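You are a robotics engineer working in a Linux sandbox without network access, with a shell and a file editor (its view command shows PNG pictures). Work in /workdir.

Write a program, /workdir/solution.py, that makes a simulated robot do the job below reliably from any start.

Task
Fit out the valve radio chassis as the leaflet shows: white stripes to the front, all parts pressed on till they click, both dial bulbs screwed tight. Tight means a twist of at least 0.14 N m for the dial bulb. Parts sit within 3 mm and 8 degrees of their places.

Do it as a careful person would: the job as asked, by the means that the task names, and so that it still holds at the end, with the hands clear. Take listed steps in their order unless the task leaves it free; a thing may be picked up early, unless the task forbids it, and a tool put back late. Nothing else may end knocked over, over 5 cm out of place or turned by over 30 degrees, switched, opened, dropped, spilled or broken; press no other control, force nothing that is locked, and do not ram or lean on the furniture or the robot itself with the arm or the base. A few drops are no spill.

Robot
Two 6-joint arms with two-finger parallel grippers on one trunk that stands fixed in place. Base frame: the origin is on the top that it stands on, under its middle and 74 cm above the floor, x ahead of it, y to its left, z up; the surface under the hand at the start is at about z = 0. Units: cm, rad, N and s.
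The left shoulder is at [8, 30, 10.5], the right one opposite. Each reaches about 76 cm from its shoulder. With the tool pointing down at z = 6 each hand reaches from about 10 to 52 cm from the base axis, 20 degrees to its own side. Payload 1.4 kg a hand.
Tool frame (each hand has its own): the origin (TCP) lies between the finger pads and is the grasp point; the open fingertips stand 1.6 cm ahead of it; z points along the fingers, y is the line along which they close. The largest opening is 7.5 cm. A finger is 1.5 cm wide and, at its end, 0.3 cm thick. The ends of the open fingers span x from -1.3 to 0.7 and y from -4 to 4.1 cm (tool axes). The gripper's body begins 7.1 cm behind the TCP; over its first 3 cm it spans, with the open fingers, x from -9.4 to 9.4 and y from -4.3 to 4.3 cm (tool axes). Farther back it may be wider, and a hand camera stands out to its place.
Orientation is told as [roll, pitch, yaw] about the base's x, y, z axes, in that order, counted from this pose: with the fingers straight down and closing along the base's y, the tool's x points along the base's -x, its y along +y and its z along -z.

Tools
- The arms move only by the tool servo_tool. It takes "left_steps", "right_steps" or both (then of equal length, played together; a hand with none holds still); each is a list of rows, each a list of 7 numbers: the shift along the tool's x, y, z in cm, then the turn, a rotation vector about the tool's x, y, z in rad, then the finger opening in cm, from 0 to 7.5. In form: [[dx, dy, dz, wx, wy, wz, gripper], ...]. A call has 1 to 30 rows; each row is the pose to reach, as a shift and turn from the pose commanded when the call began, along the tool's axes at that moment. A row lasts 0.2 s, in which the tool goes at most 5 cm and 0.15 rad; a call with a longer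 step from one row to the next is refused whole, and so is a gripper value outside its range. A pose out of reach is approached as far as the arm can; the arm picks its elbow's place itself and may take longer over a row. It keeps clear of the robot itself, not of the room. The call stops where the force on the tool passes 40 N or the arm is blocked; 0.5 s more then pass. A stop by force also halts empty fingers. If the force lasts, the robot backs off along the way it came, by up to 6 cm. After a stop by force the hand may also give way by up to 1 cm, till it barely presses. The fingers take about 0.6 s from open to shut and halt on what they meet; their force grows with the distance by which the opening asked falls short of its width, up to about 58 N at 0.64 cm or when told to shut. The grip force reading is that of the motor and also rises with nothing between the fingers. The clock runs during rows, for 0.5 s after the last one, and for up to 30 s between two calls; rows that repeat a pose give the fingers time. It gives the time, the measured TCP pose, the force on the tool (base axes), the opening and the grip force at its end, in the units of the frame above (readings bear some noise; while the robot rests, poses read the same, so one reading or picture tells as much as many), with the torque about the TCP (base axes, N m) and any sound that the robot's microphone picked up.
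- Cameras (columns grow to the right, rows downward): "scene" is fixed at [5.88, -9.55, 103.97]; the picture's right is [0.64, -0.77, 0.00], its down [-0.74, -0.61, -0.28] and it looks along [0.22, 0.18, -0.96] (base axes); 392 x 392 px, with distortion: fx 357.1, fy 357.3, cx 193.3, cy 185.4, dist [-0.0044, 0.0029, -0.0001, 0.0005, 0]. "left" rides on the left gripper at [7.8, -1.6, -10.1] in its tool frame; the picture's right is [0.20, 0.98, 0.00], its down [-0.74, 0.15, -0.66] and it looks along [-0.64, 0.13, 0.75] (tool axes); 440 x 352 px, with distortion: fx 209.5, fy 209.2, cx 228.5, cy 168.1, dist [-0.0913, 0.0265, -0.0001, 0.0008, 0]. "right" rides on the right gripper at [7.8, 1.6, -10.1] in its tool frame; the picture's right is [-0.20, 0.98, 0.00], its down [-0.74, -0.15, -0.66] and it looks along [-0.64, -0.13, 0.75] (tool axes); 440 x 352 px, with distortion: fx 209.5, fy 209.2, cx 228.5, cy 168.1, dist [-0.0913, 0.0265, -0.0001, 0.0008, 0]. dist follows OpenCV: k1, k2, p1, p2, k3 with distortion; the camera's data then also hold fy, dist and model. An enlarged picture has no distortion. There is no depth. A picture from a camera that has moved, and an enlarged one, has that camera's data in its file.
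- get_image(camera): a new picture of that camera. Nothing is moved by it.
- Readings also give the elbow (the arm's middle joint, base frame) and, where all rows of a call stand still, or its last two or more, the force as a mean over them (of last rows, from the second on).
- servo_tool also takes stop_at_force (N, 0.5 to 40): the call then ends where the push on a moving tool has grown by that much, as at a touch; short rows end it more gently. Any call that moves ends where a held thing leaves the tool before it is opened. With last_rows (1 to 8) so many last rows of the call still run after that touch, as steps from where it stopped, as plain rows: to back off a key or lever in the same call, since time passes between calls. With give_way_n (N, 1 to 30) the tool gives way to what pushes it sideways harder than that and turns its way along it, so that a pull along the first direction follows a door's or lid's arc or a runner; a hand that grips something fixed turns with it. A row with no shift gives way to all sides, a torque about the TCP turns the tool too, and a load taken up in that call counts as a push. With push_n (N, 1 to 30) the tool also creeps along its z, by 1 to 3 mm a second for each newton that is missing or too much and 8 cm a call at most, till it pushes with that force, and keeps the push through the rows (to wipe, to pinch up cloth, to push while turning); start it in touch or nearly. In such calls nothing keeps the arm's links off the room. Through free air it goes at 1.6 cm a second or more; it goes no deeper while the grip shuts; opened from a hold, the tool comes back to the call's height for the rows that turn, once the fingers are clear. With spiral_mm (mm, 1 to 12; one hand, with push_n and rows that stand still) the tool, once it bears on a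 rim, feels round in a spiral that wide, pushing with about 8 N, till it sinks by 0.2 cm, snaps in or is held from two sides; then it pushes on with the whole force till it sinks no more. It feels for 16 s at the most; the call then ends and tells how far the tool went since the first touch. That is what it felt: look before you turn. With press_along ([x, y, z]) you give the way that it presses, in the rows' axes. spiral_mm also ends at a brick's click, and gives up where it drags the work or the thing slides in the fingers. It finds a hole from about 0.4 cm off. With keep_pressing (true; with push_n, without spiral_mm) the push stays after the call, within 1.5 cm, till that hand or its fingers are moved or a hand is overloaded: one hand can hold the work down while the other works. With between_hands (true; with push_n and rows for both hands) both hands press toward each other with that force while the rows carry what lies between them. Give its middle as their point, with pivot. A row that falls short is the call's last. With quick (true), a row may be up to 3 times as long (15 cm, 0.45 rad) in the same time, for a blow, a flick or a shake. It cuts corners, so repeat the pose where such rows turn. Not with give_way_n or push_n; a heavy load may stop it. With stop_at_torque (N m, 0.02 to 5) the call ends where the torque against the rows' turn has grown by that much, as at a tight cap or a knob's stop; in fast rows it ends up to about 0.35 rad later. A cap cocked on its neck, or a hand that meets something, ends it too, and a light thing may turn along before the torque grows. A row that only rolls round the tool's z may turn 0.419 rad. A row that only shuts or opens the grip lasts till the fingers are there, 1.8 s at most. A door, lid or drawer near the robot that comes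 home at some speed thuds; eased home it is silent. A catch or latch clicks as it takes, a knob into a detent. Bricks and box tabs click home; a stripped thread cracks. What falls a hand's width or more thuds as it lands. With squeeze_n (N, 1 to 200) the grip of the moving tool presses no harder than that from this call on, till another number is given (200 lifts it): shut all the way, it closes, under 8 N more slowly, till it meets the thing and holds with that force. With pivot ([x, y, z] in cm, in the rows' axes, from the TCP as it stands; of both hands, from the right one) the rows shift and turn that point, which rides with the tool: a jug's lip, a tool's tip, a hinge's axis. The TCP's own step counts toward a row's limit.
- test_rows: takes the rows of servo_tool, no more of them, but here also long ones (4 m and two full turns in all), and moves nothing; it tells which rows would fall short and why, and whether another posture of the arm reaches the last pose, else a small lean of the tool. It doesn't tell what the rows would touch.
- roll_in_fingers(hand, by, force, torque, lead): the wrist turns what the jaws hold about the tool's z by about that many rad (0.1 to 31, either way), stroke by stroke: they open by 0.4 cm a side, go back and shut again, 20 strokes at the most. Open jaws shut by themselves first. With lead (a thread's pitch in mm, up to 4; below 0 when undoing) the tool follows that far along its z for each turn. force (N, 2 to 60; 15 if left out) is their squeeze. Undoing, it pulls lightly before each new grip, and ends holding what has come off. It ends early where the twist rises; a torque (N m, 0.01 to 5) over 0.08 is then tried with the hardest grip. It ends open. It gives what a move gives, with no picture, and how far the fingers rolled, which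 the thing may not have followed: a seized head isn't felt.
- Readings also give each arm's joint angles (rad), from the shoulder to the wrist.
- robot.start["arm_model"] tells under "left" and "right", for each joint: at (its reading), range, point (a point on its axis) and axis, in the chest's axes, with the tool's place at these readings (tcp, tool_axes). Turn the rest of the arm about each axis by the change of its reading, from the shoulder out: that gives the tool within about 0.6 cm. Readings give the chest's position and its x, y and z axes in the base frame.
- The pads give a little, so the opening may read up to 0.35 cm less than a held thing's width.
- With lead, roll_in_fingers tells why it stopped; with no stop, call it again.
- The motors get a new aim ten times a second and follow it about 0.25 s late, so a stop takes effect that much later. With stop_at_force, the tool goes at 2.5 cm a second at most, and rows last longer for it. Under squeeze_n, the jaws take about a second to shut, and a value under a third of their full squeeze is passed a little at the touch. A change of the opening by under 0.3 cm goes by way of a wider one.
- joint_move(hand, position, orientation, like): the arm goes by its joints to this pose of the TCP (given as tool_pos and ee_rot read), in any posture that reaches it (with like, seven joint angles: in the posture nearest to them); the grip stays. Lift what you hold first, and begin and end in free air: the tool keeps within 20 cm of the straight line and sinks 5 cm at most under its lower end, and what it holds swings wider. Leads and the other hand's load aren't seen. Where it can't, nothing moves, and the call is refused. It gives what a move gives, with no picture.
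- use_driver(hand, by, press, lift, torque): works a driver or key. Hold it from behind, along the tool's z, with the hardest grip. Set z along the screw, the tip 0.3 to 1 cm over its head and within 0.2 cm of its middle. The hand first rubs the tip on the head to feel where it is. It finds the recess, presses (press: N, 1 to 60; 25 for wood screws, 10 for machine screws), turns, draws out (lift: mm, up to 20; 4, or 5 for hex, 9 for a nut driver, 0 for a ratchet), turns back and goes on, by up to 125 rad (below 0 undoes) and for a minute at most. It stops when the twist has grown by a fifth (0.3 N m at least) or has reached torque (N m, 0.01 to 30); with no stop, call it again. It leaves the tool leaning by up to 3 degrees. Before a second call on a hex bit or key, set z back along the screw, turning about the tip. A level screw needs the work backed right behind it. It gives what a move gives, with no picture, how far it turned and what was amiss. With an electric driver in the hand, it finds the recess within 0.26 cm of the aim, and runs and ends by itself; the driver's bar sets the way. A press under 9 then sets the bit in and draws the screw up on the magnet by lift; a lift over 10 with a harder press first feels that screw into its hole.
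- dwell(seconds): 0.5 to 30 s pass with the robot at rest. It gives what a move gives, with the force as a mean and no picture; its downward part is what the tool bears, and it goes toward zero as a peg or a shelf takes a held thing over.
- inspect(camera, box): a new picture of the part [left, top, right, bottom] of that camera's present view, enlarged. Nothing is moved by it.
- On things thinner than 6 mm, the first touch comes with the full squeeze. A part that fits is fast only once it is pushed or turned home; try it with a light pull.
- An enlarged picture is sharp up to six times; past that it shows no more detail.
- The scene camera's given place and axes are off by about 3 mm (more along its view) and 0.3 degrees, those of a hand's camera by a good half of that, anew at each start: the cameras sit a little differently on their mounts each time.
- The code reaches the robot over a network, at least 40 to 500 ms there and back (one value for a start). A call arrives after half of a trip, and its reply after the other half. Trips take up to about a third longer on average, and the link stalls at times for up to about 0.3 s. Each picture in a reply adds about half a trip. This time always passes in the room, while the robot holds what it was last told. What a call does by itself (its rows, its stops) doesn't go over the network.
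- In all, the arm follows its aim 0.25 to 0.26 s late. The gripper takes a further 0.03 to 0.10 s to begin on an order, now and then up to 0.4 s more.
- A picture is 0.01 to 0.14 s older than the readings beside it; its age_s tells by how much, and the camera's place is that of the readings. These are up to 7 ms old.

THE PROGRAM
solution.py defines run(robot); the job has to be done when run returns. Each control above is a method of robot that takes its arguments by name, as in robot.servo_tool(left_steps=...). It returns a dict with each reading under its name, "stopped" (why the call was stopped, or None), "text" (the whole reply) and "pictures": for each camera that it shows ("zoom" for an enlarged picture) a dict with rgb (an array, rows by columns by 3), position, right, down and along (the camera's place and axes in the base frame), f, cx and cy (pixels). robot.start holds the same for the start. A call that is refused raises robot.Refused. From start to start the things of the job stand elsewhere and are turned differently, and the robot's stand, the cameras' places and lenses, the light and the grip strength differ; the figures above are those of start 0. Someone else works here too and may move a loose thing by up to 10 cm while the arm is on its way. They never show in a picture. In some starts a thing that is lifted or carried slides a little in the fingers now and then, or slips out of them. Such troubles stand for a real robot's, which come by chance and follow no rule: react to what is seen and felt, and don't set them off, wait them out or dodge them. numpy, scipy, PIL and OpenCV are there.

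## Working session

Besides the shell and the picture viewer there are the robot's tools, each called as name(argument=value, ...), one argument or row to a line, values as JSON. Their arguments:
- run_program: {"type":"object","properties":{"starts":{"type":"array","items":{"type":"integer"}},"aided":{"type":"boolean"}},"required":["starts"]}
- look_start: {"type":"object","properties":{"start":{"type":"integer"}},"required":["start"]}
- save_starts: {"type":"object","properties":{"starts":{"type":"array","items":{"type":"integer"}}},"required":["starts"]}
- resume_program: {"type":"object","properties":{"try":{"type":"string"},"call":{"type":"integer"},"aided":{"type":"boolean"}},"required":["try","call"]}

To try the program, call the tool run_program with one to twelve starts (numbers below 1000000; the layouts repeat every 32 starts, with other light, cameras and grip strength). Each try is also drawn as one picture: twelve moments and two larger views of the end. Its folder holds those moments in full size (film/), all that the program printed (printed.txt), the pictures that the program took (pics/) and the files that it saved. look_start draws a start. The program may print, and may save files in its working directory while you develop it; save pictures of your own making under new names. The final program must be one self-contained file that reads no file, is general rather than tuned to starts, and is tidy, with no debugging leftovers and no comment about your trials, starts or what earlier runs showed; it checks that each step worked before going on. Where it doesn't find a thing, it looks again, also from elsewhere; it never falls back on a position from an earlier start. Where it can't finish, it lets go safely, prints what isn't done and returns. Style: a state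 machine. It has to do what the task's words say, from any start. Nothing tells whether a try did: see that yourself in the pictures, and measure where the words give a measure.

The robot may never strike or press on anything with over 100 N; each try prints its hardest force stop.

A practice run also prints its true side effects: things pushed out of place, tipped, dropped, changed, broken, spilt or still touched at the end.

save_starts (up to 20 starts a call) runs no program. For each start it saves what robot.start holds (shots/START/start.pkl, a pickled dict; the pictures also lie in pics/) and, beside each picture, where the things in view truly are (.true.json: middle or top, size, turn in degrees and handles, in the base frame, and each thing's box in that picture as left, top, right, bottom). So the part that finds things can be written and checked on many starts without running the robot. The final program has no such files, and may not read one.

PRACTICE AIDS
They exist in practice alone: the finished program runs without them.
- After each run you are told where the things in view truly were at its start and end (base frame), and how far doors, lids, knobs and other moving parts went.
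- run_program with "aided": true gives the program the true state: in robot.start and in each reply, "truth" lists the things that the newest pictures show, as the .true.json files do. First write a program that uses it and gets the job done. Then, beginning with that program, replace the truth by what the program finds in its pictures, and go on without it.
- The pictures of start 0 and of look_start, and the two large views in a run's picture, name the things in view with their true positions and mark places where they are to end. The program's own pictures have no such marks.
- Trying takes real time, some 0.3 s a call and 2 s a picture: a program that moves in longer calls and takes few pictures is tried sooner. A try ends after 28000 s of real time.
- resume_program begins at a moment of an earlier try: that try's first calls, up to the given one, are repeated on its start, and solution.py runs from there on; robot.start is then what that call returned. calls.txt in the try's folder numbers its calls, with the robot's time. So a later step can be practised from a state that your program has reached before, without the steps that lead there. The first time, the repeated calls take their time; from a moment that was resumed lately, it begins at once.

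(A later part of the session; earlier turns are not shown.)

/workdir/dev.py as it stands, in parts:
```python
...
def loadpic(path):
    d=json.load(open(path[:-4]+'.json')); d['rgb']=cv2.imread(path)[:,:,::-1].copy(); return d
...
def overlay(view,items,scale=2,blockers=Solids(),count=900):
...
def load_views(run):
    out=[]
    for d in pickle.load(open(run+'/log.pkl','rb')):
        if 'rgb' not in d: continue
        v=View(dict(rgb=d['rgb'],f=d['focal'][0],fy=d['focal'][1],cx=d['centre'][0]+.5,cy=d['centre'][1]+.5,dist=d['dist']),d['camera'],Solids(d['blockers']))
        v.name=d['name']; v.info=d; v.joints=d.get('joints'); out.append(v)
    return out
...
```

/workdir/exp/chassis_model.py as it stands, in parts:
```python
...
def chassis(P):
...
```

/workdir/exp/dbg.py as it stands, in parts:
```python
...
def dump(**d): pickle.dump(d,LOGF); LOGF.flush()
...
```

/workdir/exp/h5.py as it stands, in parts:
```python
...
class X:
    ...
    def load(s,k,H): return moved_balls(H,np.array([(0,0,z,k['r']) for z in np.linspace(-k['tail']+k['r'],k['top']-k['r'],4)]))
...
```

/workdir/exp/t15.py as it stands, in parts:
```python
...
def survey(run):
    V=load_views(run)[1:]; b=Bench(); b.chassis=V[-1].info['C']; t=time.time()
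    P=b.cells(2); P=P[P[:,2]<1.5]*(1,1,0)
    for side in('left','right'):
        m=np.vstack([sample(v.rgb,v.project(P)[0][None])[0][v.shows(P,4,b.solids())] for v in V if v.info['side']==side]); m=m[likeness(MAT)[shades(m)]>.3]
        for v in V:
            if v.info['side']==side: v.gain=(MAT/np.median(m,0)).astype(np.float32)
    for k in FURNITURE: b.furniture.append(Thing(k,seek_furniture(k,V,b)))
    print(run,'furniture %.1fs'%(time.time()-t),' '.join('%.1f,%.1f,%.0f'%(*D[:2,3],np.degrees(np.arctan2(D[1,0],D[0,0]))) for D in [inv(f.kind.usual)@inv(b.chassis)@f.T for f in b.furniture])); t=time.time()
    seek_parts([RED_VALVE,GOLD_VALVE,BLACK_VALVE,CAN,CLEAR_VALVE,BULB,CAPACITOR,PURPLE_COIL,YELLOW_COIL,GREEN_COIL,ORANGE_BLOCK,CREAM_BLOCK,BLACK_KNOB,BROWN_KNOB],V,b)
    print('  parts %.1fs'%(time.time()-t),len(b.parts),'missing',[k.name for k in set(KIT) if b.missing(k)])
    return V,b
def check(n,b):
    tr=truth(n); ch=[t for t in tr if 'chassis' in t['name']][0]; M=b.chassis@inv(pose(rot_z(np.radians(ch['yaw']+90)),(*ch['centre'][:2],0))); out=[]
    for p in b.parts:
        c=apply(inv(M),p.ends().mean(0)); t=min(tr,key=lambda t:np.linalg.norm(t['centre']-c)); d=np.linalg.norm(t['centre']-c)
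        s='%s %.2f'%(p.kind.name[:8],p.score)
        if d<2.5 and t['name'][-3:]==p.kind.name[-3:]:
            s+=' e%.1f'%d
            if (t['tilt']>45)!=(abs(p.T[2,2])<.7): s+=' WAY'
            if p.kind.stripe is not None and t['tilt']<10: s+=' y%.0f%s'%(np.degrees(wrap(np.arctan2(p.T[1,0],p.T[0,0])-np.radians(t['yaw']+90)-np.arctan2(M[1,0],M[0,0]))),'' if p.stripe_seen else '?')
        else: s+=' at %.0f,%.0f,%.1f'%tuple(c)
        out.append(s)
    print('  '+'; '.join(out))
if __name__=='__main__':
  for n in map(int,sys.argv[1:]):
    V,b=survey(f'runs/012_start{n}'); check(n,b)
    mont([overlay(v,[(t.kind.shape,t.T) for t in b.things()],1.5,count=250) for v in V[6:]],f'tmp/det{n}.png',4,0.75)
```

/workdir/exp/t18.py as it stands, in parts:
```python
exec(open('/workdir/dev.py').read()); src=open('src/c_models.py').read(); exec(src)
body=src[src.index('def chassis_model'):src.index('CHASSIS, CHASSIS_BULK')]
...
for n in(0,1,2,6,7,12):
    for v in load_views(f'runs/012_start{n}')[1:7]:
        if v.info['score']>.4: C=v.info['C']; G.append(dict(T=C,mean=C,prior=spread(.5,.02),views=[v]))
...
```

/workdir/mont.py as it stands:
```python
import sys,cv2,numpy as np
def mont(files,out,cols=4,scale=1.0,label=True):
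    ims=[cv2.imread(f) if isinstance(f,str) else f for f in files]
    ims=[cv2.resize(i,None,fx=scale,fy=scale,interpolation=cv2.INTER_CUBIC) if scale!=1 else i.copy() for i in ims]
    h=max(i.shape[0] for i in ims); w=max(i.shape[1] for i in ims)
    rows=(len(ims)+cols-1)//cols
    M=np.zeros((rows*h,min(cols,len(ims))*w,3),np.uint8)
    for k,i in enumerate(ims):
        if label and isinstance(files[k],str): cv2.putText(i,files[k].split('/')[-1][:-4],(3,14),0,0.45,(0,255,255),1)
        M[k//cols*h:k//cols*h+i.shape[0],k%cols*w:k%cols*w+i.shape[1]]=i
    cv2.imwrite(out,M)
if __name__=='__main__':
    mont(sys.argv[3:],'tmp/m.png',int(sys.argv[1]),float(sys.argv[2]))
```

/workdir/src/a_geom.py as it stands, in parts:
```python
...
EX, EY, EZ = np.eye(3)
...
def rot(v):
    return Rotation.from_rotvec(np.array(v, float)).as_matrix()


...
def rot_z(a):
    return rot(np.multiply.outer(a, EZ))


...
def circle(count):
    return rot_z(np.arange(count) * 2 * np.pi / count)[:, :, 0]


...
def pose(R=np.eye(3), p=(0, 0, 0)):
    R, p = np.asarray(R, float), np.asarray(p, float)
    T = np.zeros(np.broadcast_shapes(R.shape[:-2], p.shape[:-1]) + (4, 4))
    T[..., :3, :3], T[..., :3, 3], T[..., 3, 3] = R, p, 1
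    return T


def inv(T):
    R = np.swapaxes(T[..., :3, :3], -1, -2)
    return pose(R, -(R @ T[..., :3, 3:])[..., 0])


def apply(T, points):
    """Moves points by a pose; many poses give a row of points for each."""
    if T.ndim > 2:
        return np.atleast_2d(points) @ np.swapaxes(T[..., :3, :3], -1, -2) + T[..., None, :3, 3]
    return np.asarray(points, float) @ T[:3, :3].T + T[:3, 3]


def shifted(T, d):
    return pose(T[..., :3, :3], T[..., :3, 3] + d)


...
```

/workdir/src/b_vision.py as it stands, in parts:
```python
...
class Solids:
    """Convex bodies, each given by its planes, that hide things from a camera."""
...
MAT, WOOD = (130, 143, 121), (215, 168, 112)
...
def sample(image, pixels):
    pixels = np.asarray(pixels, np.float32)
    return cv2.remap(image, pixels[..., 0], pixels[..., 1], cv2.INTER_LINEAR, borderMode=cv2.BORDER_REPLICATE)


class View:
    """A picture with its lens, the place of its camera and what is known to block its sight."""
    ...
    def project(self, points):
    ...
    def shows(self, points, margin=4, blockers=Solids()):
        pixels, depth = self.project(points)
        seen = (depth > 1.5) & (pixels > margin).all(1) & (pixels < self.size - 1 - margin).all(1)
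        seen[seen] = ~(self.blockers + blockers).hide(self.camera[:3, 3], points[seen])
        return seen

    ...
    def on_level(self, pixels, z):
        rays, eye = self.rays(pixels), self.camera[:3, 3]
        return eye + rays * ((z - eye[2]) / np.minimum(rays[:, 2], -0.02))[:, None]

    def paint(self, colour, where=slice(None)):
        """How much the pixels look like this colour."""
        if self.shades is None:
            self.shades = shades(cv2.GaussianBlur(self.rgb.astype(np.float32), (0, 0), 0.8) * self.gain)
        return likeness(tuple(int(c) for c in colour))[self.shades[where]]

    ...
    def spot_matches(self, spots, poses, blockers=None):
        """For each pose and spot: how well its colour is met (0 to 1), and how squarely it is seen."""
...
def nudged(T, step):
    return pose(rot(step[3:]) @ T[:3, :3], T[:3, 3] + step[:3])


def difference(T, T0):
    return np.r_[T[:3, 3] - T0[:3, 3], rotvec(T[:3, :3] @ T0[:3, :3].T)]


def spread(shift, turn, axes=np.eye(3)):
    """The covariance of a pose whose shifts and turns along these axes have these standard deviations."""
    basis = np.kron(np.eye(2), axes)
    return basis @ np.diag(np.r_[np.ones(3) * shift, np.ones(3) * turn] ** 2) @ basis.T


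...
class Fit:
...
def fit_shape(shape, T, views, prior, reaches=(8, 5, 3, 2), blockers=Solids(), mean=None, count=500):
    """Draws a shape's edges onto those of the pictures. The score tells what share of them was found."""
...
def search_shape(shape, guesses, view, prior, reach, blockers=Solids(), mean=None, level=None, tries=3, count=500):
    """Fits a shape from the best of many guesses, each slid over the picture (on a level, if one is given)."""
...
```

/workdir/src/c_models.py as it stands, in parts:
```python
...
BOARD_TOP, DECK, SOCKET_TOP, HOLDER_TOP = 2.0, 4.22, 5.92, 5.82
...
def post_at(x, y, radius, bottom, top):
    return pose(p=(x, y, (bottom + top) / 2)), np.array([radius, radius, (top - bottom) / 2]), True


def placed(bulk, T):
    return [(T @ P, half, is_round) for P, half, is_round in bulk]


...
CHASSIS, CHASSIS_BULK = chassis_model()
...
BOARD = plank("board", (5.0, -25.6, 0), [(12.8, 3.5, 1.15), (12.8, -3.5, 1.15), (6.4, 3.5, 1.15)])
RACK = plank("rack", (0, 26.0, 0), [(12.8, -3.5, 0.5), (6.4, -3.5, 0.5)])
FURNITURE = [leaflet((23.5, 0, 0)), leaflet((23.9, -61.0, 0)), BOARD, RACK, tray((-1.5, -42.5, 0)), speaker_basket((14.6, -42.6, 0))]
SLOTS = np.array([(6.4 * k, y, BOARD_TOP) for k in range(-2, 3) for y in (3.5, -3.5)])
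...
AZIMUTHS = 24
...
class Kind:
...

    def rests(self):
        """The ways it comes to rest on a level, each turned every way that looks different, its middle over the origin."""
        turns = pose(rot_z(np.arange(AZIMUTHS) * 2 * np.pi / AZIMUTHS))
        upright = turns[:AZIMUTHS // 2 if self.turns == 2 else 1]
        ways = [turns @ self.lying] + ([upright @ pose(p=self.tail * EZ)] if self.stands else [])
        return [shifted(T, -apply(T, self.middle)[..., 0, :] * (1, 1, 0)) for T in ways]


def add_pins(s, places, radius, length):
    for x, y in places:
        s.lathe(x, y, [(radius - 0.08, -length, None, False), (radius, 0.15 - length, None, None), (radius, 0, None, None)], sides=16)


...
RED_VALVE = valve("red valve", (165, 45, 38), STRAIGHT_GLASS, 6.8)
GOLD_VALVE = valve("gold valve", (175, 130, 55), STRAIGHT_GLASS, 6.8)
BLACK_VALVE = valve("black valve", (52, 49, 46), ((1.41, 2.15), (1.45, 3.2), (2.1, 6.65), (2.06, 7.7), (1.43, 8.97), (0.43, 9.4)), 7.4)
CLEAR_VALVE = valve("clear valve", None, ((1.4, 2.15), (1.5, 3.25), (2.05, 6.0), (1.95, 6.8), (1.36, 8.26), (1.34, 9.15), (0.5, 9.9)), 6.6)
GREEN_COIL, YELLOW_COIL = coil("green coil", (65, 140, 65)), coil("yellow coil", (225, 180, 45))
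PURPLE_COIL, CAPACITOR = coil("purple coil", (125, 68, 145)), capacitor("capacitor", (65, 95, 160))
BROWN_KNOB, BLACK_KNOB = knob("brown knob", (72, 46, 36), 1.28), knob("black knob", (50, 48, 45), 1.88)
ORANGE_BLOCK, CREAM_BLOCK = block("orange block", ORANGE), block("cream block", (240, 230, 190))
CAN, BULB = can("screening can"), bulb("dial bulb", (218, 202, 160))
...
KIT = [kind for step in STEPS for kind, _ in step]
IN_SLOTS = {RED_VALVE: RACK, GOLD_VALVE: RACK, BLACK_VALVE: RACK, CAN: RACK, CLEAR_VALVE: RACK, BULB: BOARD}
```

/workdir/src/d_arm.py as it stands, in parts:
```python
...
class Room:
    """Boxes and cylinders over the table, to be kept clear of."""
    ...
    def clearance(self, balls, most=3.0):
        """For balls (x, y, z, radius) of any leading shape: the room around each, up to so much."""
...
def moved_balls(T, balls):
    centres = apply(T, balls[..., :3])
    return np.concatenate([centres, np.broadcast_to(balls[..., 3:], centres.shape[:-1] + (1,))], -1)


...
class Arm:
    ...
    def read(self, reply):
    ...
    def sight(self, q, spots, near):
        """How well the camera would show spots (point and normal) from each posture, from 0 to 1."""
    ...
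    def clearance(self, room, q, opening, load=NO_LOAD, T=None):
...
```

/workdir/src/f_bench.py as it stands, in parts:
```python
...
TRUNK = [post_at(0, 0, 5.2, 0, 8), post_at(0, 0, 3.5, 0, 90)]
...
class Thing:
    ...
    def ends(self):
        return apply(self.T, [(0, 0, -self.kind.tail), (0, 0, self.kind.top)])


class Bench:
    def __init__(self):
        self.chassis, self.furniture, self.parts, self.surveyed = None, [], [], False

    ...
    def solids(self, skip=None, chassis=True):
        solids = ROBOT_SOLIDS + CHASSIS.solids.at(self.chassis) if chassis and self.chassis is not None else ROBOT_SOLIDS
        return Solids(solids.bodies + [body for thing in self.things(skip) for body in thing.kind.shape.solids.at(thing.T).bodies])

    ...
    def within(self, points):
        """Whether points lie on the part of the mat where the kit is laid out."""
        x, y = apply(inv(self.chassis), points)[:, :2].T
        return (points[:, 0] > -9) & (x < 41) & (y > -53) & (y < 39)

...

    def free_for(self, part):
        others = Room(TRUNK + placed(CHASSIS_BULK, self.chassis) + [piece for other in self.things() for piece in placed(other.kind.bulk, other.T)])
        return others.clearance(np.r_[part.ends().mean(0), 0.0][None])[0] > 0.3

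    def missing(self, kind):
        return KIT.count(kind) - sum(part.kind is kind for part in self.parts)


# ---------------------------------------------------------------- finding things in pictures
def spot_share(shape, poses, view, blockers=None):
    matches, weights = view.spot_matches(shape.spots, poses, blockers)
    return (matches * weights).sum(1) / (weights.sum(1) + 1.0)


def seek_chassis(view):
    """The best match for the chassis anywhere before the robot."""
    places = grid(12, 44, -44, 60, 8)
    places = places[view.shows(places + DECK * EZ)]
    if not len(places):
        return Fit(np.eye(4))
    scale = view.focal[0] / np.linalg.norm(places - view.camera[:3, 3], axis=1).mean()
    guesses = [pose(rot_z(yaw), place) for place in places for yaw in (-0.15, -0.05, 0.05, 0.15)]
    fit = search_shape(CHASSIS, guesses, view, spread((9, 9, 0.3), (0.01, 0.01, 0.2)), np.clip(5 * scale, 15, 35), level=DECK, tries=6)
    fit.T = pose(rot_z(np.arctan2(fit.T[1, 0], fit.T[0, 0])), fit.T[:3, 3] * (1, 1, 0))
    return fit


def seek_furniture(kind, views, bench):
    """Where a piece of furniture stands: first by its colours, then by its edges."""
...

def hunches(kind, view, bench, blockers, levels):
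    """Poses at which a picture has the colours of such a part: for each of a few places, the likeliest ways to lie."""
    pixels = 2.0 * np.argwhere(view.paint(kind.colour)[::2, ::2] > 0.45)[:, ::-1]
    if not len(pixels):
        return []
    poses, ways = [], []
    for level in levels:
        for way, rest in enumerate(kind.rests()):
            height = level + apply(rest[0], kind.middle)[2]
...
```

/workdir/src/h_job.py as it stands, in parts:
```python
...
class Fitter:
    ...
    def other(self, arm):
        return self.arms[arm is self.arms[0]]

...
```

```bash
cd /workdir && python - <<'E'
s=open('src/f_bench.py').read()
old=s[s.index('def hunches('):]
new='''def white_balance(views, bench):
    """The gains at which one camera shows the mat in its usual colour."""
    cells, blockers = bench.cells(2), bench.solids()
    cells = cells[bench.level(cells) == 0] * (1, 1, 0)
    colours = np.vstack([sample(view.rgb, view.project(cells)[0][None])[0][view.shows(cells, 4, blockers)] for view in views])
    ratios = colours / (colours.mean(1, keepdims=True) + 1) - np.array(MAT) / np.mean(MAT)
    colours = colours[np.abs(ratios).max(1) < 0.1]
    return (MAT / np.median(colours, 0)).astype(np.float32) if len(colours) > 30 else np.ones(3, np.float32)


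def hunches(kind, view, bench, blockers, rests):
    """Poses at which a picture has the colours of such a part: for each of a few places, the likeliest ways to lie."""
    pixels = 2.0 * np.argwhere(view.paint(kind.colour)[::2, ::2] > 0.45)[:, ::-1]
    poses, ways = [np.zeros((0, 4, 4))], [np.zeros(0)]
    for way, (level, upright) in enumerate(rests if len(pixels) else []):
        rest = kind.rests(upright)
        height = level + apply(rest[0], kind.middle)[2]
        points = np.unique(np.rint(view.on_level(pixels, height) / 0.5), axis=0) * 0.5 * (1, 1, 0) + height * EZ
        points = points[bench.within(points)]
        points = points[(bench.level(points, 0.5) == min(level, DECK)) | (bench.level(points, -0.5) == min(level, DECK))]
        points = points[::len(points) // 1500 + 1]
        points = points[view.shows(points, 4, blockers)]
        points = points[::len(points) * len(rest) // 5000 + 1] * (1, 1, 0) + level * EZ
        poses.append(shifted(rest, points[:, None]).reshape(-1, 4, 4))
        ways.append(np.tile(100 * way + np.arange(len(rest)) // 4, len(points)))
    poses, ways, chosen = np.concatenate(poses), np.concatenate(ways), []
    if len(poses):
        scores = colour_share(kind, poses, [view])
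        centres = apply(poses, kind.middle)[:, 0]
        for _ in range(KIT.count(kind) + 2):
            near = np.flatnonzero((np.linalg.norm(centres - centres[np.argmax(scores)], axis=1) < 3.0) & (scores > 0.2))
            order = near[np.argsort(-scores[near])]
            chosen += list(poses[order[np.sort(np.unique(ways[order], return_index=True)[1])[:6]]])
            scores[near] = 0
    return chosen


def colour_share(kind, poses, views, blockers=None):
    """For each pose: how far the pictures have the part's colours there, and others round about."""
    total, seen = 0.0, 1.0
    size = np.hypot(kind.radius, max(kind.middle[2], kind.top - kind.middle[2])) + 0.5
    for view in views:
        matches, weights = view.spot_matches(kind.shape.spots, poses, blockers)
        centres, depth = view.project(apply(poses, kind.middle)[:, 0])
        ring = centres[:, None] + (size * view.focal[0] / np.maximum(depth, 1))[:, None, None] * circle(12)[:, :2]
        halo = sample(view.paint(kind.colour), ring).mean(1, keepdims=True)
        total, seen = total + ((matches - 0.7 * halo) * weights).sum(1), seen + weights.sum(1)
    return total / seen


def resting(T, shift, tilt=0.02):
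    """The covariance of a part that rests on something, known to so many centimetres."""
    turn = 0.3 * shift if abs(T[2, 2]) < 0.9 else 0.6 * shift
    return spread((shift, shift, 0.1 + 3 * tilt), (tilt, tilt, turn))


def appraise(kind, fit, view, blockers):
    """Makes a fit's score count the part's colours too; tells what share of it is in sight."""
    matches, weights = view.spot_matches(kind.shape.spots, fit.T[None], blockers)
    facing = view.facing(kind.shape.spots, fit.T[None])
    fit.score *= min(1.3 * (matches * weights).sum() / (weights.sum() + 0.3), 1.0)
    return weights.sum() / (facing[facing > 0.2].sum() + 1e-6)


def confirm(kind, T, views, blockers):
    """Fits a part to the pictures that show it best, and scores how far they bear it out."""
    middle = apply(T, kind.middle)
    views = [view for view in views if view.shows(middle[None], 12, blockers)[0]]
    views = sorted(views, key=lambda view: np.linalg.norm(view.camera[:3, 3] - middle) ** 2 / (view.camera[2, 3] - middle[2]))
    steps, weights, scores = [np.zeros(6)], [0.3], [1e-3]
    for view in views[:3]:
        fit = fit_shape(kind.shape, T, [view], resting(T, 0.5, 0.02 if T[2, 2] > 0.9 else 0.06), (5, 3, 2), blockers, count=150)
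        weights.append(appraise(kind, fit, view, blockers) ** 2)
        steps.append(difference(fit.T, T))
        scores.append(fit.score)
        if sum(weights) > 0.9 and max(scores) < 0.05:
            break
    return Fit(nudged(T, np.average(steps, 0, np.multiply(weights, np.square(scores)))), score=np.average(scores, 0, weights))


def seek_parts(views, bench, anywhere=False, least=0.13):
    """Adds to the bench the missing parts that the pictures show, where such parts are usually laid out or anywhere."""
    slots = {f.kind: f.T @ pose(p=SLOTS) for f in bench.furniture if f.kind.top}
    for kind in filter(bench.missing, USUAL):
        blockers, (holder, rests) = bench.solids(), USUAL[kind]
        if anywhere:
            rests = [(level, upright) for level in (0.0, BOARD_TOP, DECK, SOCKET_TOP) for upright in (True, False)[not kind.stands:]]
        guesses = np.array(list(slots.get(holder, [])) + [T for view in views for T in hunches(kind, view, bench, blockers, rests)])
        if not len(guesses):
            continue
        shares, middles = colour_share(kind, guesses, views, blockers), apply(guesses, kind.middle)[:, 0]
        shares[~bench.free_for(kind, guesses)] = -1
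        found = []
        while shares.max() > 0.05 and len(found) < bench.missing(kind) + 4 and sum(fit.score > 0.3 for fit in found) < bench.missing(kind):
            near = np.flatnonzero(np.linalg.norm(middles - middles[np.argmax(shares)], axis=1) < 3.0)
            tried = []
            for T in guesses[near[np.argsort(-shares[near])]]:
                if len(tried) < 4 and all(abs(T[2, 3] - U[2, 3]) > 0.3 or T[:3, 2] @ U[:3, 2] < 0.8 for U in tried):
                    tried.append(T)
            found.append(max((confirm(kind, T, views, blockers) for T in tried), key=lambda fit: fit.score))
            shares[near] = -1
        DEBUG(kind, found)
        for fit in sorted(found, key=lambda fit: -fit.score):
            if fit.score > least and bench.missing(kind) and bench.free_for(kind, fit.T[None])[0]:
                bench.parts.append(Thing(kind, fit.T))
                bench.parts[-1].score = fit.score
'''
s=s.replace(old,new)
old=s[s.index('    def free_for('):s.index('    def missing(')]
new='''    def free_for(self, kind, poses):
        """Whether such a part could be at these poses: nothing else is there, nor was it looked for there in vain."""
        bulk = TRUNK + placed(CHASSIS_BULK, self.chassis) + [piece for other in self.things() for piece in placed(other.kind.bulk, other.T)]
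        bulk += [post_at(x, y, 1.5, 0, 20) for other, (x, y, _) in self.mistakes if other is kind]
        return Room(bulk).clearance(moved_balls(poses, np.array([(0, 0, kind.top / 2, 0.0)])))[:, 0] > 0.3

'''
s=s.replace(old,new)
s=s.replace("self.chassis, self.furniture, self.parts, self.surveyed = None, [], [], False","self.chassis, self.furniture, self.parts, self.mistakes, self.surveyed = None, [], [], [], False")
old=s[s.index('def spot_share('):s.index('def seek_chassis(')]
s=s.replace(old,'')
open('src/f_bench.py','w').write(s)
s=open('src/c_models.py').read()
old=s[s.index('    def rests(self):'):s.index('def add_pins')]
new='''    def rests(self, upright):
        """How it stands or lies on a level, turned every way that looks different, its middle over the origin."""
        turns = pose(rot_z(np.arange(AZIMUTHS) * 2 * np.pi / AZIMUTHS))
        poses = pose(p=[self.tail * EZ]) if upright else turns @ self.lying
        return shifted(poses, -apply(poses, self.middle)[:, 0] * (1, 1, 0))


'''
s=s.replace(old,new)
old=s[s.index('IN_SLOTS = '):]
new='''# How a kit is laid out: whose slots may hold a kind, and on which levels it may stand (True) or lie (False).
LIES = [(0.0, False), (BOARD_TOP, False)]
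USUAL = {**dict.fromkeys((RED_VALVE, GOLD_VALVE, BLACK_VALVE, CAN, CLEAR_VALVE), (RACK, [])), BULB: (BOARD, []), CAPACITOR: (None, LIES),
         **dict.fromkeys((PURPLE_COIL, YELLOW_COIL, GREEN_COIL), (BOARD, LIES + [(0.0, True), (BOARD_TOP, True)])),
         **dict.fromkeys((BLACK_KNOB, BROWN_KNOB), (None, [(BOARD_TOP, True)])), ORANGE_BLOCK: (None, LIES), CREAM_BLOCK: (None, LIES)}
'''
s=s.replace(old,new)
open('src/c_models.py','w').write(s)
E
cat >> dev.py <<'E'
def stream(run):
    f=open(run+'/log.pk','rb')
    while True:
        try: yield pickle.load(f)
        except Exception: return
def toview(d):
    v=View(dict(rgb=cv2.imdecode(d['png'],1),f=d['focal'][0],fy=d['focal'][1],cx=d['centre'][0]+.5,cy=d['centre'][1]+.5,dist=d['dist']),d['camera'],Solids(d['blockers']))
    v.gain=d['gain']; v.info=d; v.name=d['name']; return v
def load_src(names='c_models d_arm e_paths f_bench g_plan'):
    for f in names.split():
        if os.path.exists(f'/workdir/src/{f}.py'): exec(compile(open(f'/workdir/src/{f}.py').read(),f,'exec'),globals())
def start_truth(n,views=()):
    out=[]
    for things in [json.load(open(f))['things'] for f in glob.glob(f'/workdir/shots/{n%32}/pics/*.true.json')]+[v.info.get('truth') or [] for v in views]:
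        for t in things:
            if not any(np.allclose(t['centre'],u['centre'],atol=.3) for u in out): out.append(t)
    return out
E
cat > exp/t20.py <<'E'
exec(open('/workdir/dev.py').read()); load_src()
VERB=False
def DEBUG(kind,found):
    if found and VERB: print('    ',kind.name,len(found),' '.join('%.2f'%f.score for f in found))
def get(n):
    b=Bench()
    if os.path.exists(f'runs/012_start{n}'): V=load_views(f'runs/012_start{n}')[1:]; b.chassis=V[-1].info['C']
    else:
        L=list(stream(glob.glob(f'runs/01[34]_start{n}')[0])); V=[toview(d) for d in L if 'png' in d]; b.chassis=L[-1]['chassis']
    for side in('left','right'):
        W=[v for v in V if v.info['side']==side]; g=white_balance(W,b)
        for v in W: v.gain=g
    return V,b
def survey(n):
    V,b=get(n); t=time.process_time(); f=f'tmp/furn{n}.pk'
    if os.path.exists(f): b.furniture=[Thing(k,T) for k,T in zip(FURNITURE,pickle.load(open(f,'rb')))]
    else:
        for k in FURNITURE: b.furniture.append(Thing(k,seek_furniture(k,V,b)))
        pickle.dump([x.T for x in b.furniture],open(f,'wb'))
        print(n,'furniture %.1fs'%(time.process_time()-t),' '.join('%.1f,%.1f,%.0f'%(*D[:2,3],np.degrees(np.arctan2(D[1,0],D[0,0]))) for D in [inv(f.kind.usual)@inv(b.chassis)@f.T for f in b.furniture]))
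    t=time.process_time(); seek_parts(V,b)
    print(n,'parts %.1fs'%(time.process_time()-t),'missing',[k.name for k in USUAL if b.missing(k)],end=' ')
    pickle.dump(dict(chassis=b.chassis,furniture=[(FURNITURE.index(t.kind),t.T) for t in b.furniture],parts=[(t.kind.name,t.T,False) for t in b.parts]),open(f'tmp/bench{n}.pk','wb'))
    return V,b
def check(n,V,b):
    tr=start_truth(n,V); ch=[t for t in tr if 'chassis' in t['name']][0]; M=b.chassis@inv(pose(rot_z(np.radians(ch['yaw']+90)),(*ch['centre'][:2],0))); out=[]
    for p in b.parts:
        c=apply(inv(M),p.ends().mean(0)); same=[t for t in tr if t['name'][-3:]==p.kind.name[-3:] and p.kind.name[:3] in t['name']]
        d,t=min([(np.linalg.norm(t['centre']-c),t) for t in same]+[(99,None)],key=lambda x:x[0])
        s='%s %.2f'%(p.kind.name[:3]+p.kind.name[-3:],p.score)
        if d<2.5 or len(same)>=KIT.count(p.kind):
            if d>.7 or p.score<.2 or (t['tilt']>45)!=(abs(p.T[2,2])<.7): out.append(s+' e%.1f'%d+(' WAY' if (t['tilt']>45)!=(abs(p.T[2,2])<.7) else ''))
        elif p.score<.2 or 'block' in p.kind.name: out.append(s+' at %.0f,%.0f,%.1f'%tuple(apply(inv(b.chassis),p.middle())))
    print('; '.join(out),flush=True)
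if __name__=='__main__':
  VERB=len(sys.argv)<4
  for n in map(int,sys.argv[1:]):
    V,b=survey(n); check(n,V,b)
    mont([overlay(v,[(t.kind.shape,t.T) for t in b.things()],1.5,count=250) for v in V[6:]],f'tmp/det{n}.png',4,0.75)
E
export OMP_NUM_THREADS=1 OPENBLAS_NUM_THREADS=1; (python exp/t20.py 0 1 2 3 4 5 6 7 8 > tmp/a.txt 2>&1 &  python exp/t20.py 9 10 12 13 14 15 16 17 18 > tmp/b.txt 2>&1; wait); cat tmp/a.txt tmp/b.txt
```

```text
0 furniture 4.7s 0.1,0.0,-0 -0.4,0.0,0 -0.1,-0.0,0 -0.5,-0.8,2 0.0,0.2,-0 0.0,0.2,-6
0 parts 17.7s missing [] captor 0.32 e2.1; oraock 0.33 at -2,-33,0.7; creock 0.35 at -19,-21,0.7
1 furniture 4.4s -0.4,1.6,4 3.2,1.6,4 -4.6,-1.1,2 2.8,-0.1,4 2.3,0.2,3 2.2,1.1,-1
1 parts 13.9s missing [] oraock 0.38 at 27,-25,0.7; creock 0.50 at -17,-12,0.7
2 furniture 4.0s 0.1,0.1,-0 0.0,-0.5,2 0.2,-0.1,-1 5.2,0.3,1 0.0,-0.2,0 0.0,-0.4,0
2 parts 17.2s missing [] oraock 0.40 at 26,-28,0.8; creock 0.34 at -15,-19,0.7
3 furniture 3.7s 1.6,0.5,1 3.0,0.1,1 2.4,-0.1,1 5.7,-0.4,2 2.7,-0.3,2 2.8,-0.0,-5
3 parts 18.1s missing ['clear valve'] scrcan 0.17 e10.1; oraock 0.45 at -19,-23,0.7; creock 0.24 at 17,-16,0.8
4 furniture 3.7s 0.1,0.1,0 -0.2,-0.7,0 -0.4,-0.6,-2 5.0,-0.4,0 -0.2,-0.3,1 -0.1,-0.1,1
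4 parts 16.7s missing ['clear valve'] scrcan 0.14 e12.9; oraock 0.37 at 17,-16,0.7; creock 0.39 at -19,-22,0.8
5 furniture 4.3s 0.2,-0.0,0 0.2,-0.4,0 -1.7,-1.0,5 3.4,-0.7,-0 -0.1,-0.0,-0 -0.3,0.1,-1
5 parts 20.8s missing [] oraock 0.32 at -22,-1,0.7; creock 0.55 at -14,-4,0.7
6 furniture 3.8s 0.1,-0.0,0 0.2,-0.1,0 0.1,-0.1,0 4.3,0.8,0 -0.1,-0.1,-1 0.2,-0.3,1
6 parts 17.1s missing [] oraock 0.52 at 32,-26,0.8; creock 0.23 at 16,38,0.8
7 furniture 4.0s -0.3,-1.1,-1 -0.3,-0.5,-0 -0.0,-0.0,0 -0.1,-0.1,-0 -0.0,0.1,0 0.1,-0.3,1
7 parts 16.1s missing [] oraock 0.48 at -17,-4,0.7; creock 0.35 at -15,-25,0.7
8 furniture 3.5s 1.3,-1.1,-3 -2.7,-0.9,-3 -0.4,0.2,-3 4.9,-0.1,-6 -1.4,0.7,-4 -1.6,-0.3,-0
8 parts 14.0s missing [] oraock 0.41 at 13,-35,0.7; creock 0.42 at 33,-30,0.7
9 furniture 4.8s 0.1,-0.0,-0 -0.4,-0.2,-0 -0.0,0.0,-0 1.4,0.6,-0 -0.1,0.3,0 -0.2,0.2,-9
9 parts 21.7s missing [] oraock 0.49 at -19,-7,0.7; creock 0.43 at 11,-35,0.7
10 furniture 4.0s -0.8,0.5,3 1.3,0.1,2 0.3,-0.3,2 3.4,-0.0,4 0.8,-0.5,2 0.8,-0.0,3
10 parts 16.0s missing [] oraock 0.51 at 19,-15,0.8; creock 0.50 at 18,-5,0.7
12 furniture 4.1s -0.0,-0.1,-0 -0.2,-0.1,-0 -0.2,0.1,-0 5.0,-0.5,-0 -0.2,0.1,-0 -0.2,0.0,3
12 parts 17.2s missing [] scrcan 0.33 e0.8; captor 0.18 e0.7; oraock 0.40 at 18,-10,0.7; creock 0.53 at -17,-28,0.7
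13 furniture 4.7s -0.1,0.5,1 0.6,0.2,1 0.3,0.1,1 -1.4,0.1,-2 0.6,0.2,1 0.5,0.3,3
13 parts 17.7s missing ['clear valve'] scrcan 0.17 e12.7; oraock 0.58 at -20,-8,0.7; creock 0.46 at -16,-20,0.7
14 furniture 3.9s 2.6,-0.9,-1 2.8,-1.0,0 2.9,0.3,-0 2.9,1.0,-3 2.8,-0.5,2 2.8,0.3,-2
14 parts 20.3s missing ['black valve', 'screening can', 'clear valve', 'dial bulb', 'capacitor', 'purple coil', 'yellow coil', 'black knob', 'brown knob', 'cream block'] redlve 0.21 e1.5; redlve 0.16 e1.6; gollve 0.17 e1.6; scrcan 0.18 e1.8; scrcan 0.16 e1.6; captor 0.22 e1.2; greoil 0.22 e0.8; oraock 0.13 at 16,3,0.7
15 furniture 4.3s 1.7,-0.9,-1 0.6,-0.9,-1 1.3,-0.5,-1 7.1,-0.9,-1 1.0,-0.3,-1 1.0,-0.8,1
15 parts 20.8s missing [] redlve 0.16 e0.1; oraock 0.43 at 34,-27,0.8; creock 0.38 at 26,-28,0.7
16 furniture 4.6s 4.7,0.6,3 6.8,0.3,3 6.3,0.2,1 8.6,-0.4,3 5.7,-0.0,-0 5.4,0.0,-4
16 parts 18.5s missing [] oraock 0.45 at 19,-14,0.7; creock 0.34 at 17,6,0.7
17 furniture 3.8s 4.5,-0.8,-2 1.7,-1.0,-2 3.3,0.1,-2 6.4,0.2,-3 2.7,0.5,-2 2.4,0.0,-6
17 parts 17.8s missing ['orange block'] creock 0.24 at 30,-30,0.8
18 furniture 3.4s 0.8,1.1,1 1.9,0.6,1 1.9,-0.1,-1 5.2,0.3,1 1.7,0.4,1 1.7,0.6,-2
18 parts 15.4s missing [] oraock 0.46 at 14,-3,0.8; creock 0.49 at -20,-25,0.7
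```

```bash
cd /workdir && cut -c1-120 runs/013_start14/out.txt | head -30; grep -c "not seen" runs/013_*/out.txt | tr '\n' ' '; grep "no route" runs/013_*/out.txt
```

```text
FIND_CHASSIS  t0 call 0 view 0 cpu 1
CALIBRATE  t12 call 5 view 0 cpu 4
      learn 0.70 n465 s2.8 [-0.41  2.72  2.06  1.45 -2.02  0.67]
      learn 0.55 n453 s3.2 [ 1.66 -0.79 -0.49 -0.28 -2.12  0.29]
      learn 0.71 n411 s2.9 [ 0.61 -0.5   0.29 -0.81 -1.17 -0.21]
      learn 0.63 n428 s1.0 [-0.29  0.08  0.81  1.1   1.42  0.02]
      learn 0.65 n403 s0.5 [0.01 0.11 0.09 0.07 0.12 0.06]
      learn 0.62 n448 s0.6 [ 0.08  0.06 -0.02 -0.06  0.01 -0.05]
SURVEY  t50 call 18 view 6 cpu 7
      chassis not seen, view 7
      chassis not seen, view 8
      chassis not seen, view 9
      chassis not seen, view 10
      learn 0.61 n438 s2.8 [-0.36 -0.3  -0.52 -0.68 -0.12  0.1 ]
      chassis not seen, view 12
      chassis not seen, view 13
      chassis not seen, view 14
      chassis not seen, view 15
      chassis not seen, view 16
      chassis not seen, view 17
      chassis not seen, view 18
      chassis not seen, view 19
FINISH  t130 call 46 view 19 cpu 16
runs/013_start10/out.txt:5 runs/013_start13/out.txt:6 runs/013_start14/out.txt:12 runs/013_start15/out.txt:5 runs/013_start16/out.txt:5 runs/013_start17/out.txt:2 runs/013_start18/out.txt:7 runs/013_start3/out.txt:7 runs/013_start4/out.txt:6 runs/013_start5/out.txt:5 runs/013_start8/out.txt:7 runs/013_start9/out.txt:6 runs/013_start13/out.txt:      no route right [ 2.09 -0.76  1.95  1.44  0.29 -0.5 ] [ 1.19  0.86  0.61  1.47  0.6  -1.74]
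```

View /workdir/tmp/det14.png

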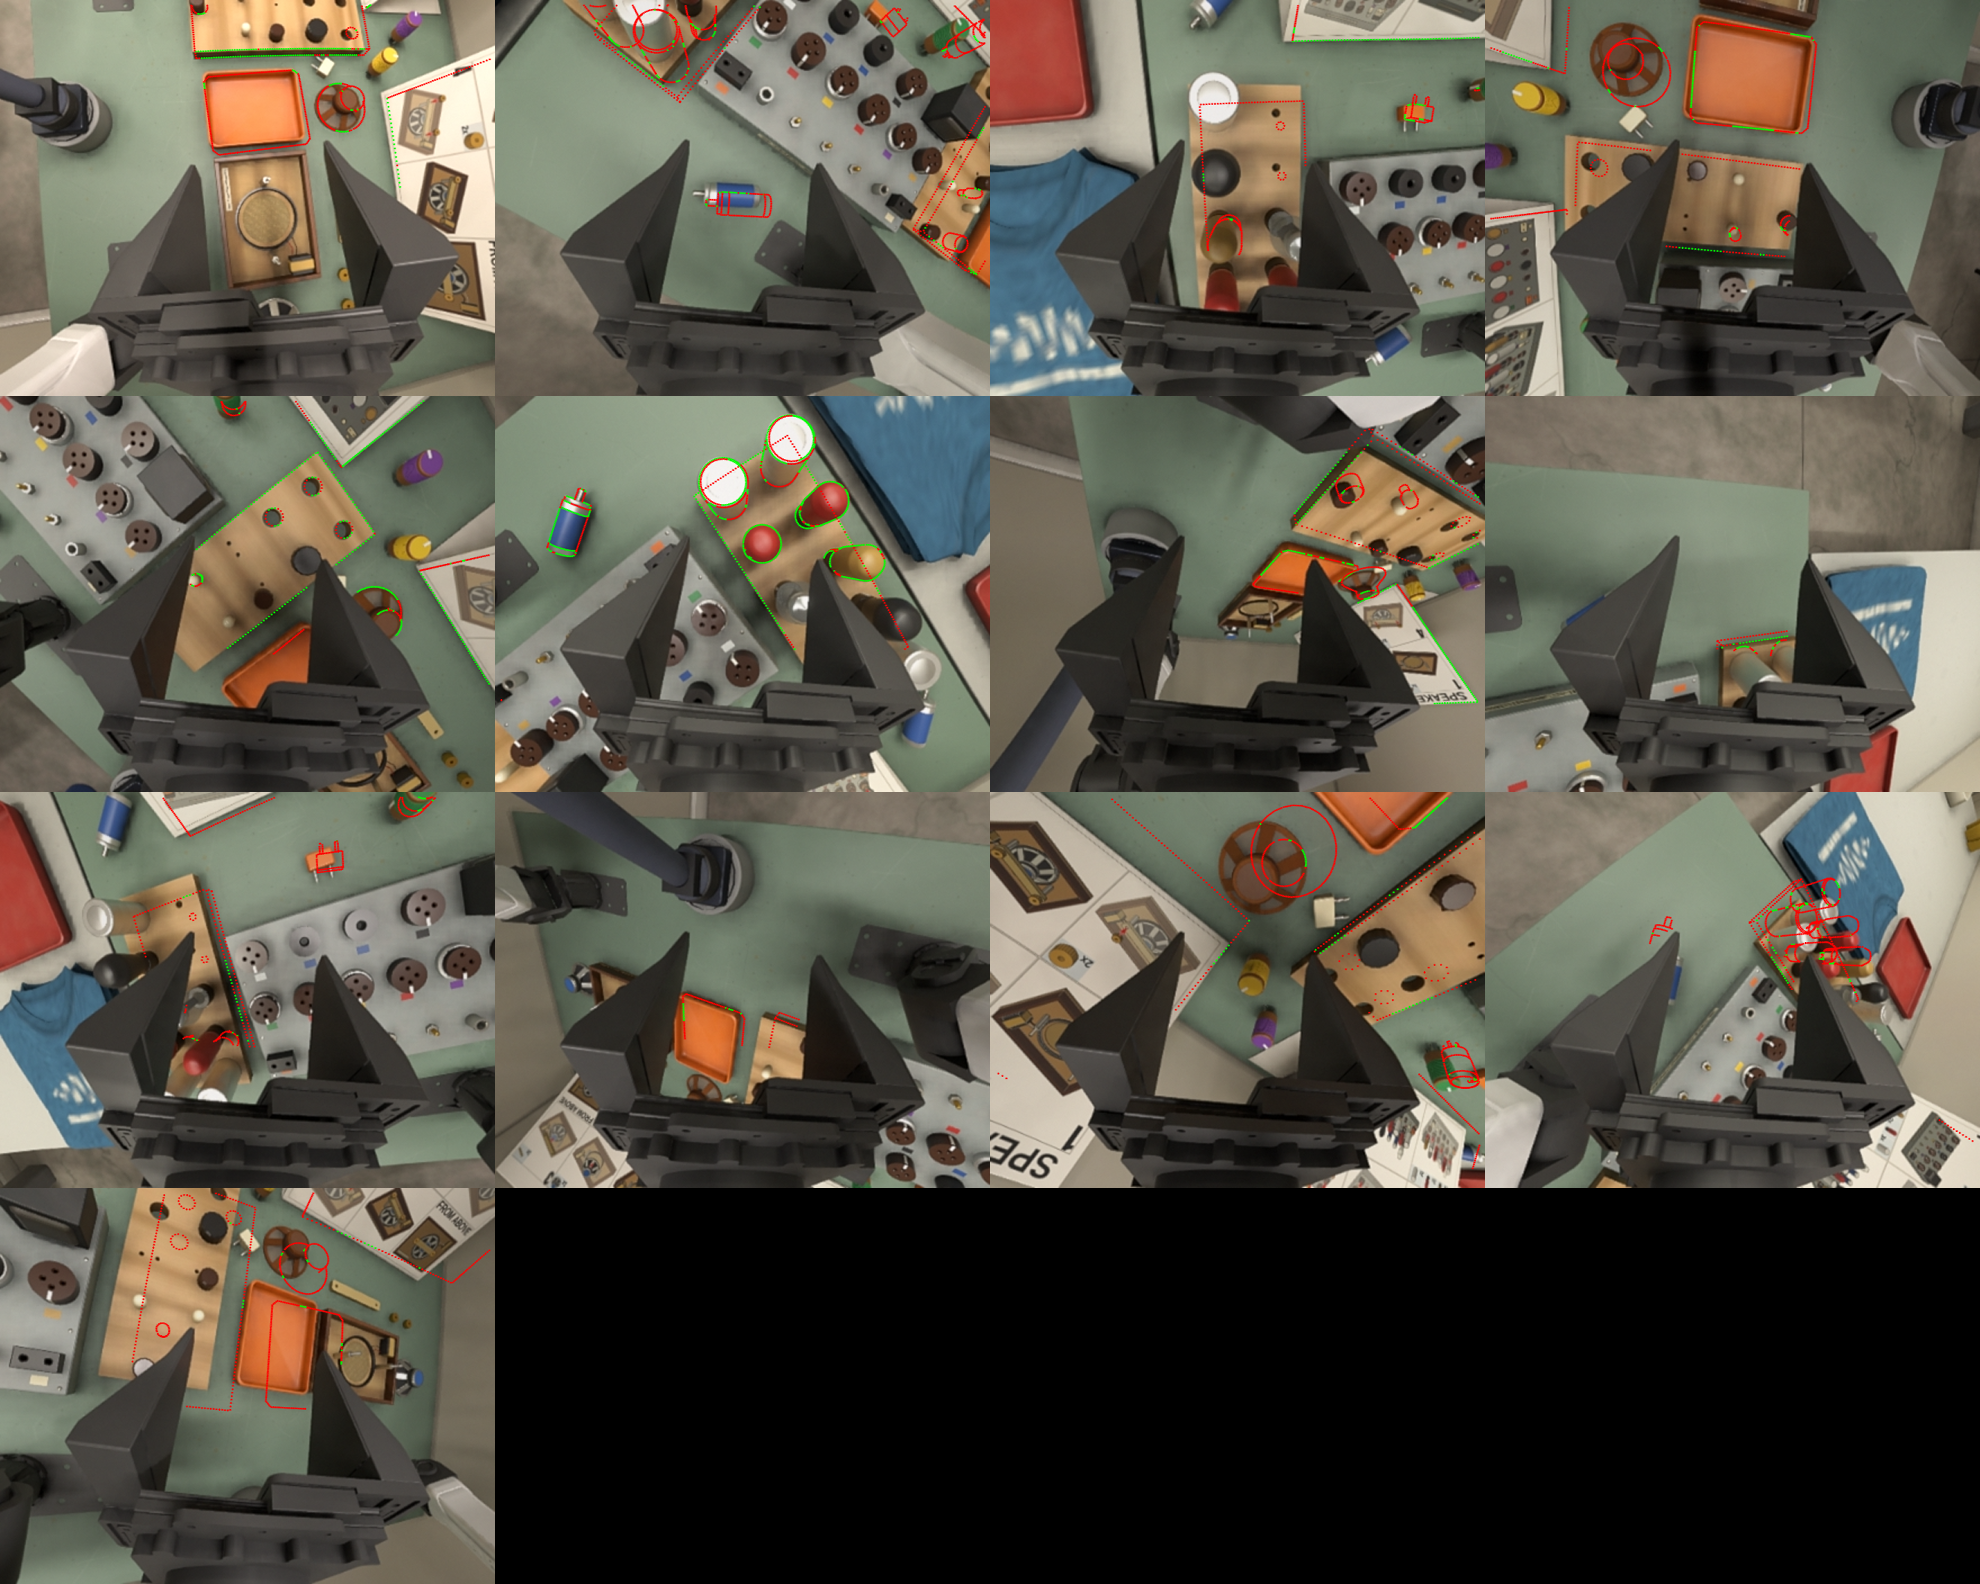

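```bash
cd /workdir && cat > exp/t21.py <<'E'
exec(open('/workdir/dev.py').read()); load_src()
ims=[]
for run in sorted(glob.glob('runs/01[23]_start*')):
    n=int(run.split('start')[1]); f=sorted(glob.glob(run+'/pics/*_scene.png'))[1]; v=View(loadpic(f))
    ch=[t for t in start_truth(n) if 'chassis' in t['name']][0]; fit=seek_chassis(v)
    print(n,'%.2f n%d'%(fit.score,fit.count),fit.T[:2,3]-ch['centre'][:2],'%.1f'%(np.degrees(np.arctan2(fit.T[1,0],fit.T[0,0]))-ch['yaw']-90),v.camera[:3,3].round(0),end=' | ' if n%2 else '\n')
    if n==14:
        c=v.project(fit.T[:3,3])[0].astype(int)*4; ims.append(overlay(v,[(CHASSIS,fit.T)],4)[max(c[1]-300,0):c[1]+300,max(c[0]-300,0):c[0]+300])
cv2.imwrite('tmp/m.png',ims[0])
E
python exp/t21.py
```

```text
0 0.57 n496 [-0.302 -0.578] 0.0 [  6. -10. 104.]
1 0.57 n497 [-0.164  0.55 ] 0.3 [  1.  -4. 114.] | 12 0.63 n497 [-0.537 -0.185] 0.0 [  6. -10. 102.]
2 0.66 n495 [-0.514  0.069] -0.2 [-11. 125. 109.]
6 0.58 n497 [ 0.049 -0.122] 0.1 [  3.  19. 114.]
7 0.67 n497 [-0.649  0.381] 0.2 [  9. -13. 103.] | 10 0.56 n494 [-0.328  0.101] -0.1 [-17.  93.  67.]
13 0.59 n497 [-0.187  0.083] -0.1 [  5. -18. 109.] | 14 0.55 n495 [-0.102 -0.151] -0.1 [ -2. -10. 118.]
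15 0.65 n494 [-0.259  0.565] -0.1 [-13. -65. 120.] | 16 0.15 n477 [32.175 38.653] -0.2 [-18. -48.  64.]
17 0.64 n498 [-0.334 -0.187] 0.3 [  2.  -1. 107.] | 18 0.53 n498 [-0.092 -0.537] -0.2 [  2.  23. 117.]
3 0.64 n497 [-0.436 -0.339] 0.4 [ -5. -21. 138.] | 4 0.68 n497 [-0.587 -0.045] 0.1 [ -5. -21. 110.]
5 0.67 n496 [-0.217 -1.052] -0.0 [  9.  14. 112.] | 8 0.62 n496 [0.036 0.101] 0.6 [ -5. -28.  89.]
9 0.61 n498 [-0.321  0.273] -0.1 [  7.  -5. 112.] | 
```

```bash
cd /workdir && cat > exp/t22.py <<'E'
exec(open('/workdir/dev.py').read()); load_src()
out=[]
for run in sorted(glob.glob('runs/01[23]_start*'))[int(sys.argv[1])::2]:
    n=int(run.split('start')[1])
    V=load_views(run)[1:] if '012' in run else [toview(d) for d in stream(run) if 'png' in d]
    ch=[t for t in start_truth(n) if 'chassis' in t['name']][0]; C=pose(rot_z(np.radians(ch['yaw']+90)),(*ch['centre'][:2],0))
    C0=V[-1].info['C'] if '012' in run else list(stream(run))[-1]['chassis']
    for k,v in enumerate(V):
        eye=v.camera[:3,3]; G=[pose(rot(a),eye-rot(a)@eye)@C0 for a in [np.zeros(3)]+[s*.06*v.camera[:3,2] for s in(1,-1)]]
        f=search_shape(CHASSIS,G,v,spread(2,.05),60,Solids(),C0,tries=5)
        if f.score>.33 and f.count>100:
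            out.append(dict(n=n,k=k,side=v.info['side'],q=v.info['joints'],seen=inv(v.camera)@f.T,R=v.camera[:3,:3],info=f.information,C=C,score=f.score,count=f.count,step=difference(f.T,C0)))
        v.maps=v.slopes=None
pickle.dump(out,open(f'tmp/cal{sys.argv[1]}.pk','wb'))
E
export OMP_NUM_THREADS=1 OPENBLAS_NUM_THREADS=1; (python exp/t22.py 0 & python exp/t22.py 1; wait); python - <<'E'
import pickle,numpy as np
np.set_printoptions(precision=2,suppress=True,linewidth=190)
D=pickle.load(open('tmp/cal0.pk','rb'))+pickle.load(open('tmp/cal1.pk','rb')); print(len(D))
for d in D:
    if d['n']==14: print(d['k'],d['side'],d['q'],'%.2f %d'%(d['score'],d['count']),d['step']*[1,1,1,57,57,57])
for n in sorted({d['n'] for d in D}): print(n,np.array([np.linalg.norm(d['step'][:3]) for d in D if d['n']==n and d['k']>5]))
E
```

```text
239
0 left [ 1.11 -1.02  2.3   1.21  0.48 -1.26] 0.71 469 [ 0.08  0.02 -0.02 -0.27 -0.31 -0.06]
1 left [ 0.15 -0.23  1.72  1.44 -0.21  0.15] 0.67 445 [ 0.24 -0.08 -0.12 -0.45 -1.99  0.04]
2 left [-0.32 -0.98  2.2   1.4  -0.52  1.37] 0.73 409 [ 0.01 -0.06  0.04 -0.25 -0.41 -0.03]
3 right [ 1.25  0.82  0.59  1.04 -0.06 -1.45] 0.63 429 [-0.03  0.01  0.01  0.02  0.09  0.02]
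4 right [ 1.04  0.62  0.84  1.17 -0.69  0.99] 0.65 403 [-0.03  0.01 -0.01 -0.01  0.28  0.04]
5 right [ 0.97  0.3   1.52  0.67 -0.6   1.35] 0.62 447 [ 0.02  0.03 -0.04  0.    0.11 -0.04]
7 left [ 2.19 -0.23  2.    1.46  0.67 -1.37] 0.72 463 [-0.84  2.98  0.15  5.38  0.9   0.84]
8 left [ 1.2   0.85  0.61  1.47  0.61 -1.73] 0.71 274 [ 0.25  2.11 -0.4   4.27 -2.62 -0.1 ]
10 left [-0.84  0.07  1.59  1.44 -0.53  1.56] 0.69 443 [-0.06 -0.04 -0.21 -0.8  -0.33  0.08]
12 left [-1.98 -0.71  2.02  1.47 -0.29 -0.61] 0.62 320 [ 0.4  -1.52 -0.69 -0.82 -0.42  0.09]
14 left [ 1.02 -0.    1.66  1.08  0.44 -1.65] 0.62 349 [ 0.59  1.64  0.27  2.99 -3.03 -0.53]
18 left [-1.62 -0.59  2.16  1.25 -0.79  1.54] 0.63 362 [ 2.76  2.77  3.04  2.21 -0.52 -0.57]
0 [0.26 0.25 0.06 0.17 0.09]
1 [0.12 0.05 0.18 0.03 0.04]
2 [0.87 0.07 0.59 0.05 0.06 0.1  0.06 0.14]
3 [0.02 0.05 0.03 0.11 0.09 0.35 0.31]
4 [0.08 0.08 0.37 0.05 0.08 0.06 0.02 0.08]
5 [0.06 0.05 0.11 0.07 0.08 0.13 0.09 0.25]
6 [0.08 0.2  0.03 0.24 0.07]
7 [0.04 0.14 0.23 0.1  0.16 0.1 ]
8 [0.21 0.02 0.16 0.21 0.59 0.12]
9 [0.11 0.16 0.04 0.11 0.07 0.04 0.12 0.08 0.09]
10 [0.14 0.33 0.02 0.03 0.11 0.06 0.14 0.38]
12 [0.23 0.03 0.13 0.07 0.14 0.57 0.68]
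13 [0.01 0.04 0.05 0.06 0.19 0.12 0.06]
14 [3.1  2.16 0.23 1.72 1.77 4.95]
15 [0.06 0.07 0.07 0.08 0.06 0.24 0.29 0.06 0.46 0.29 0.17]
16 [0.03 0.07 0.05 0.15 0.15 0.11 0.62 0.06 0.16]
17 [0.31 0.01 0.03 0.03 0.06 0.05 0.17 0.13 0.18 0.06 0.08]
18 [0.07 0.01 0.03 0.03 0.13 0.09]
```

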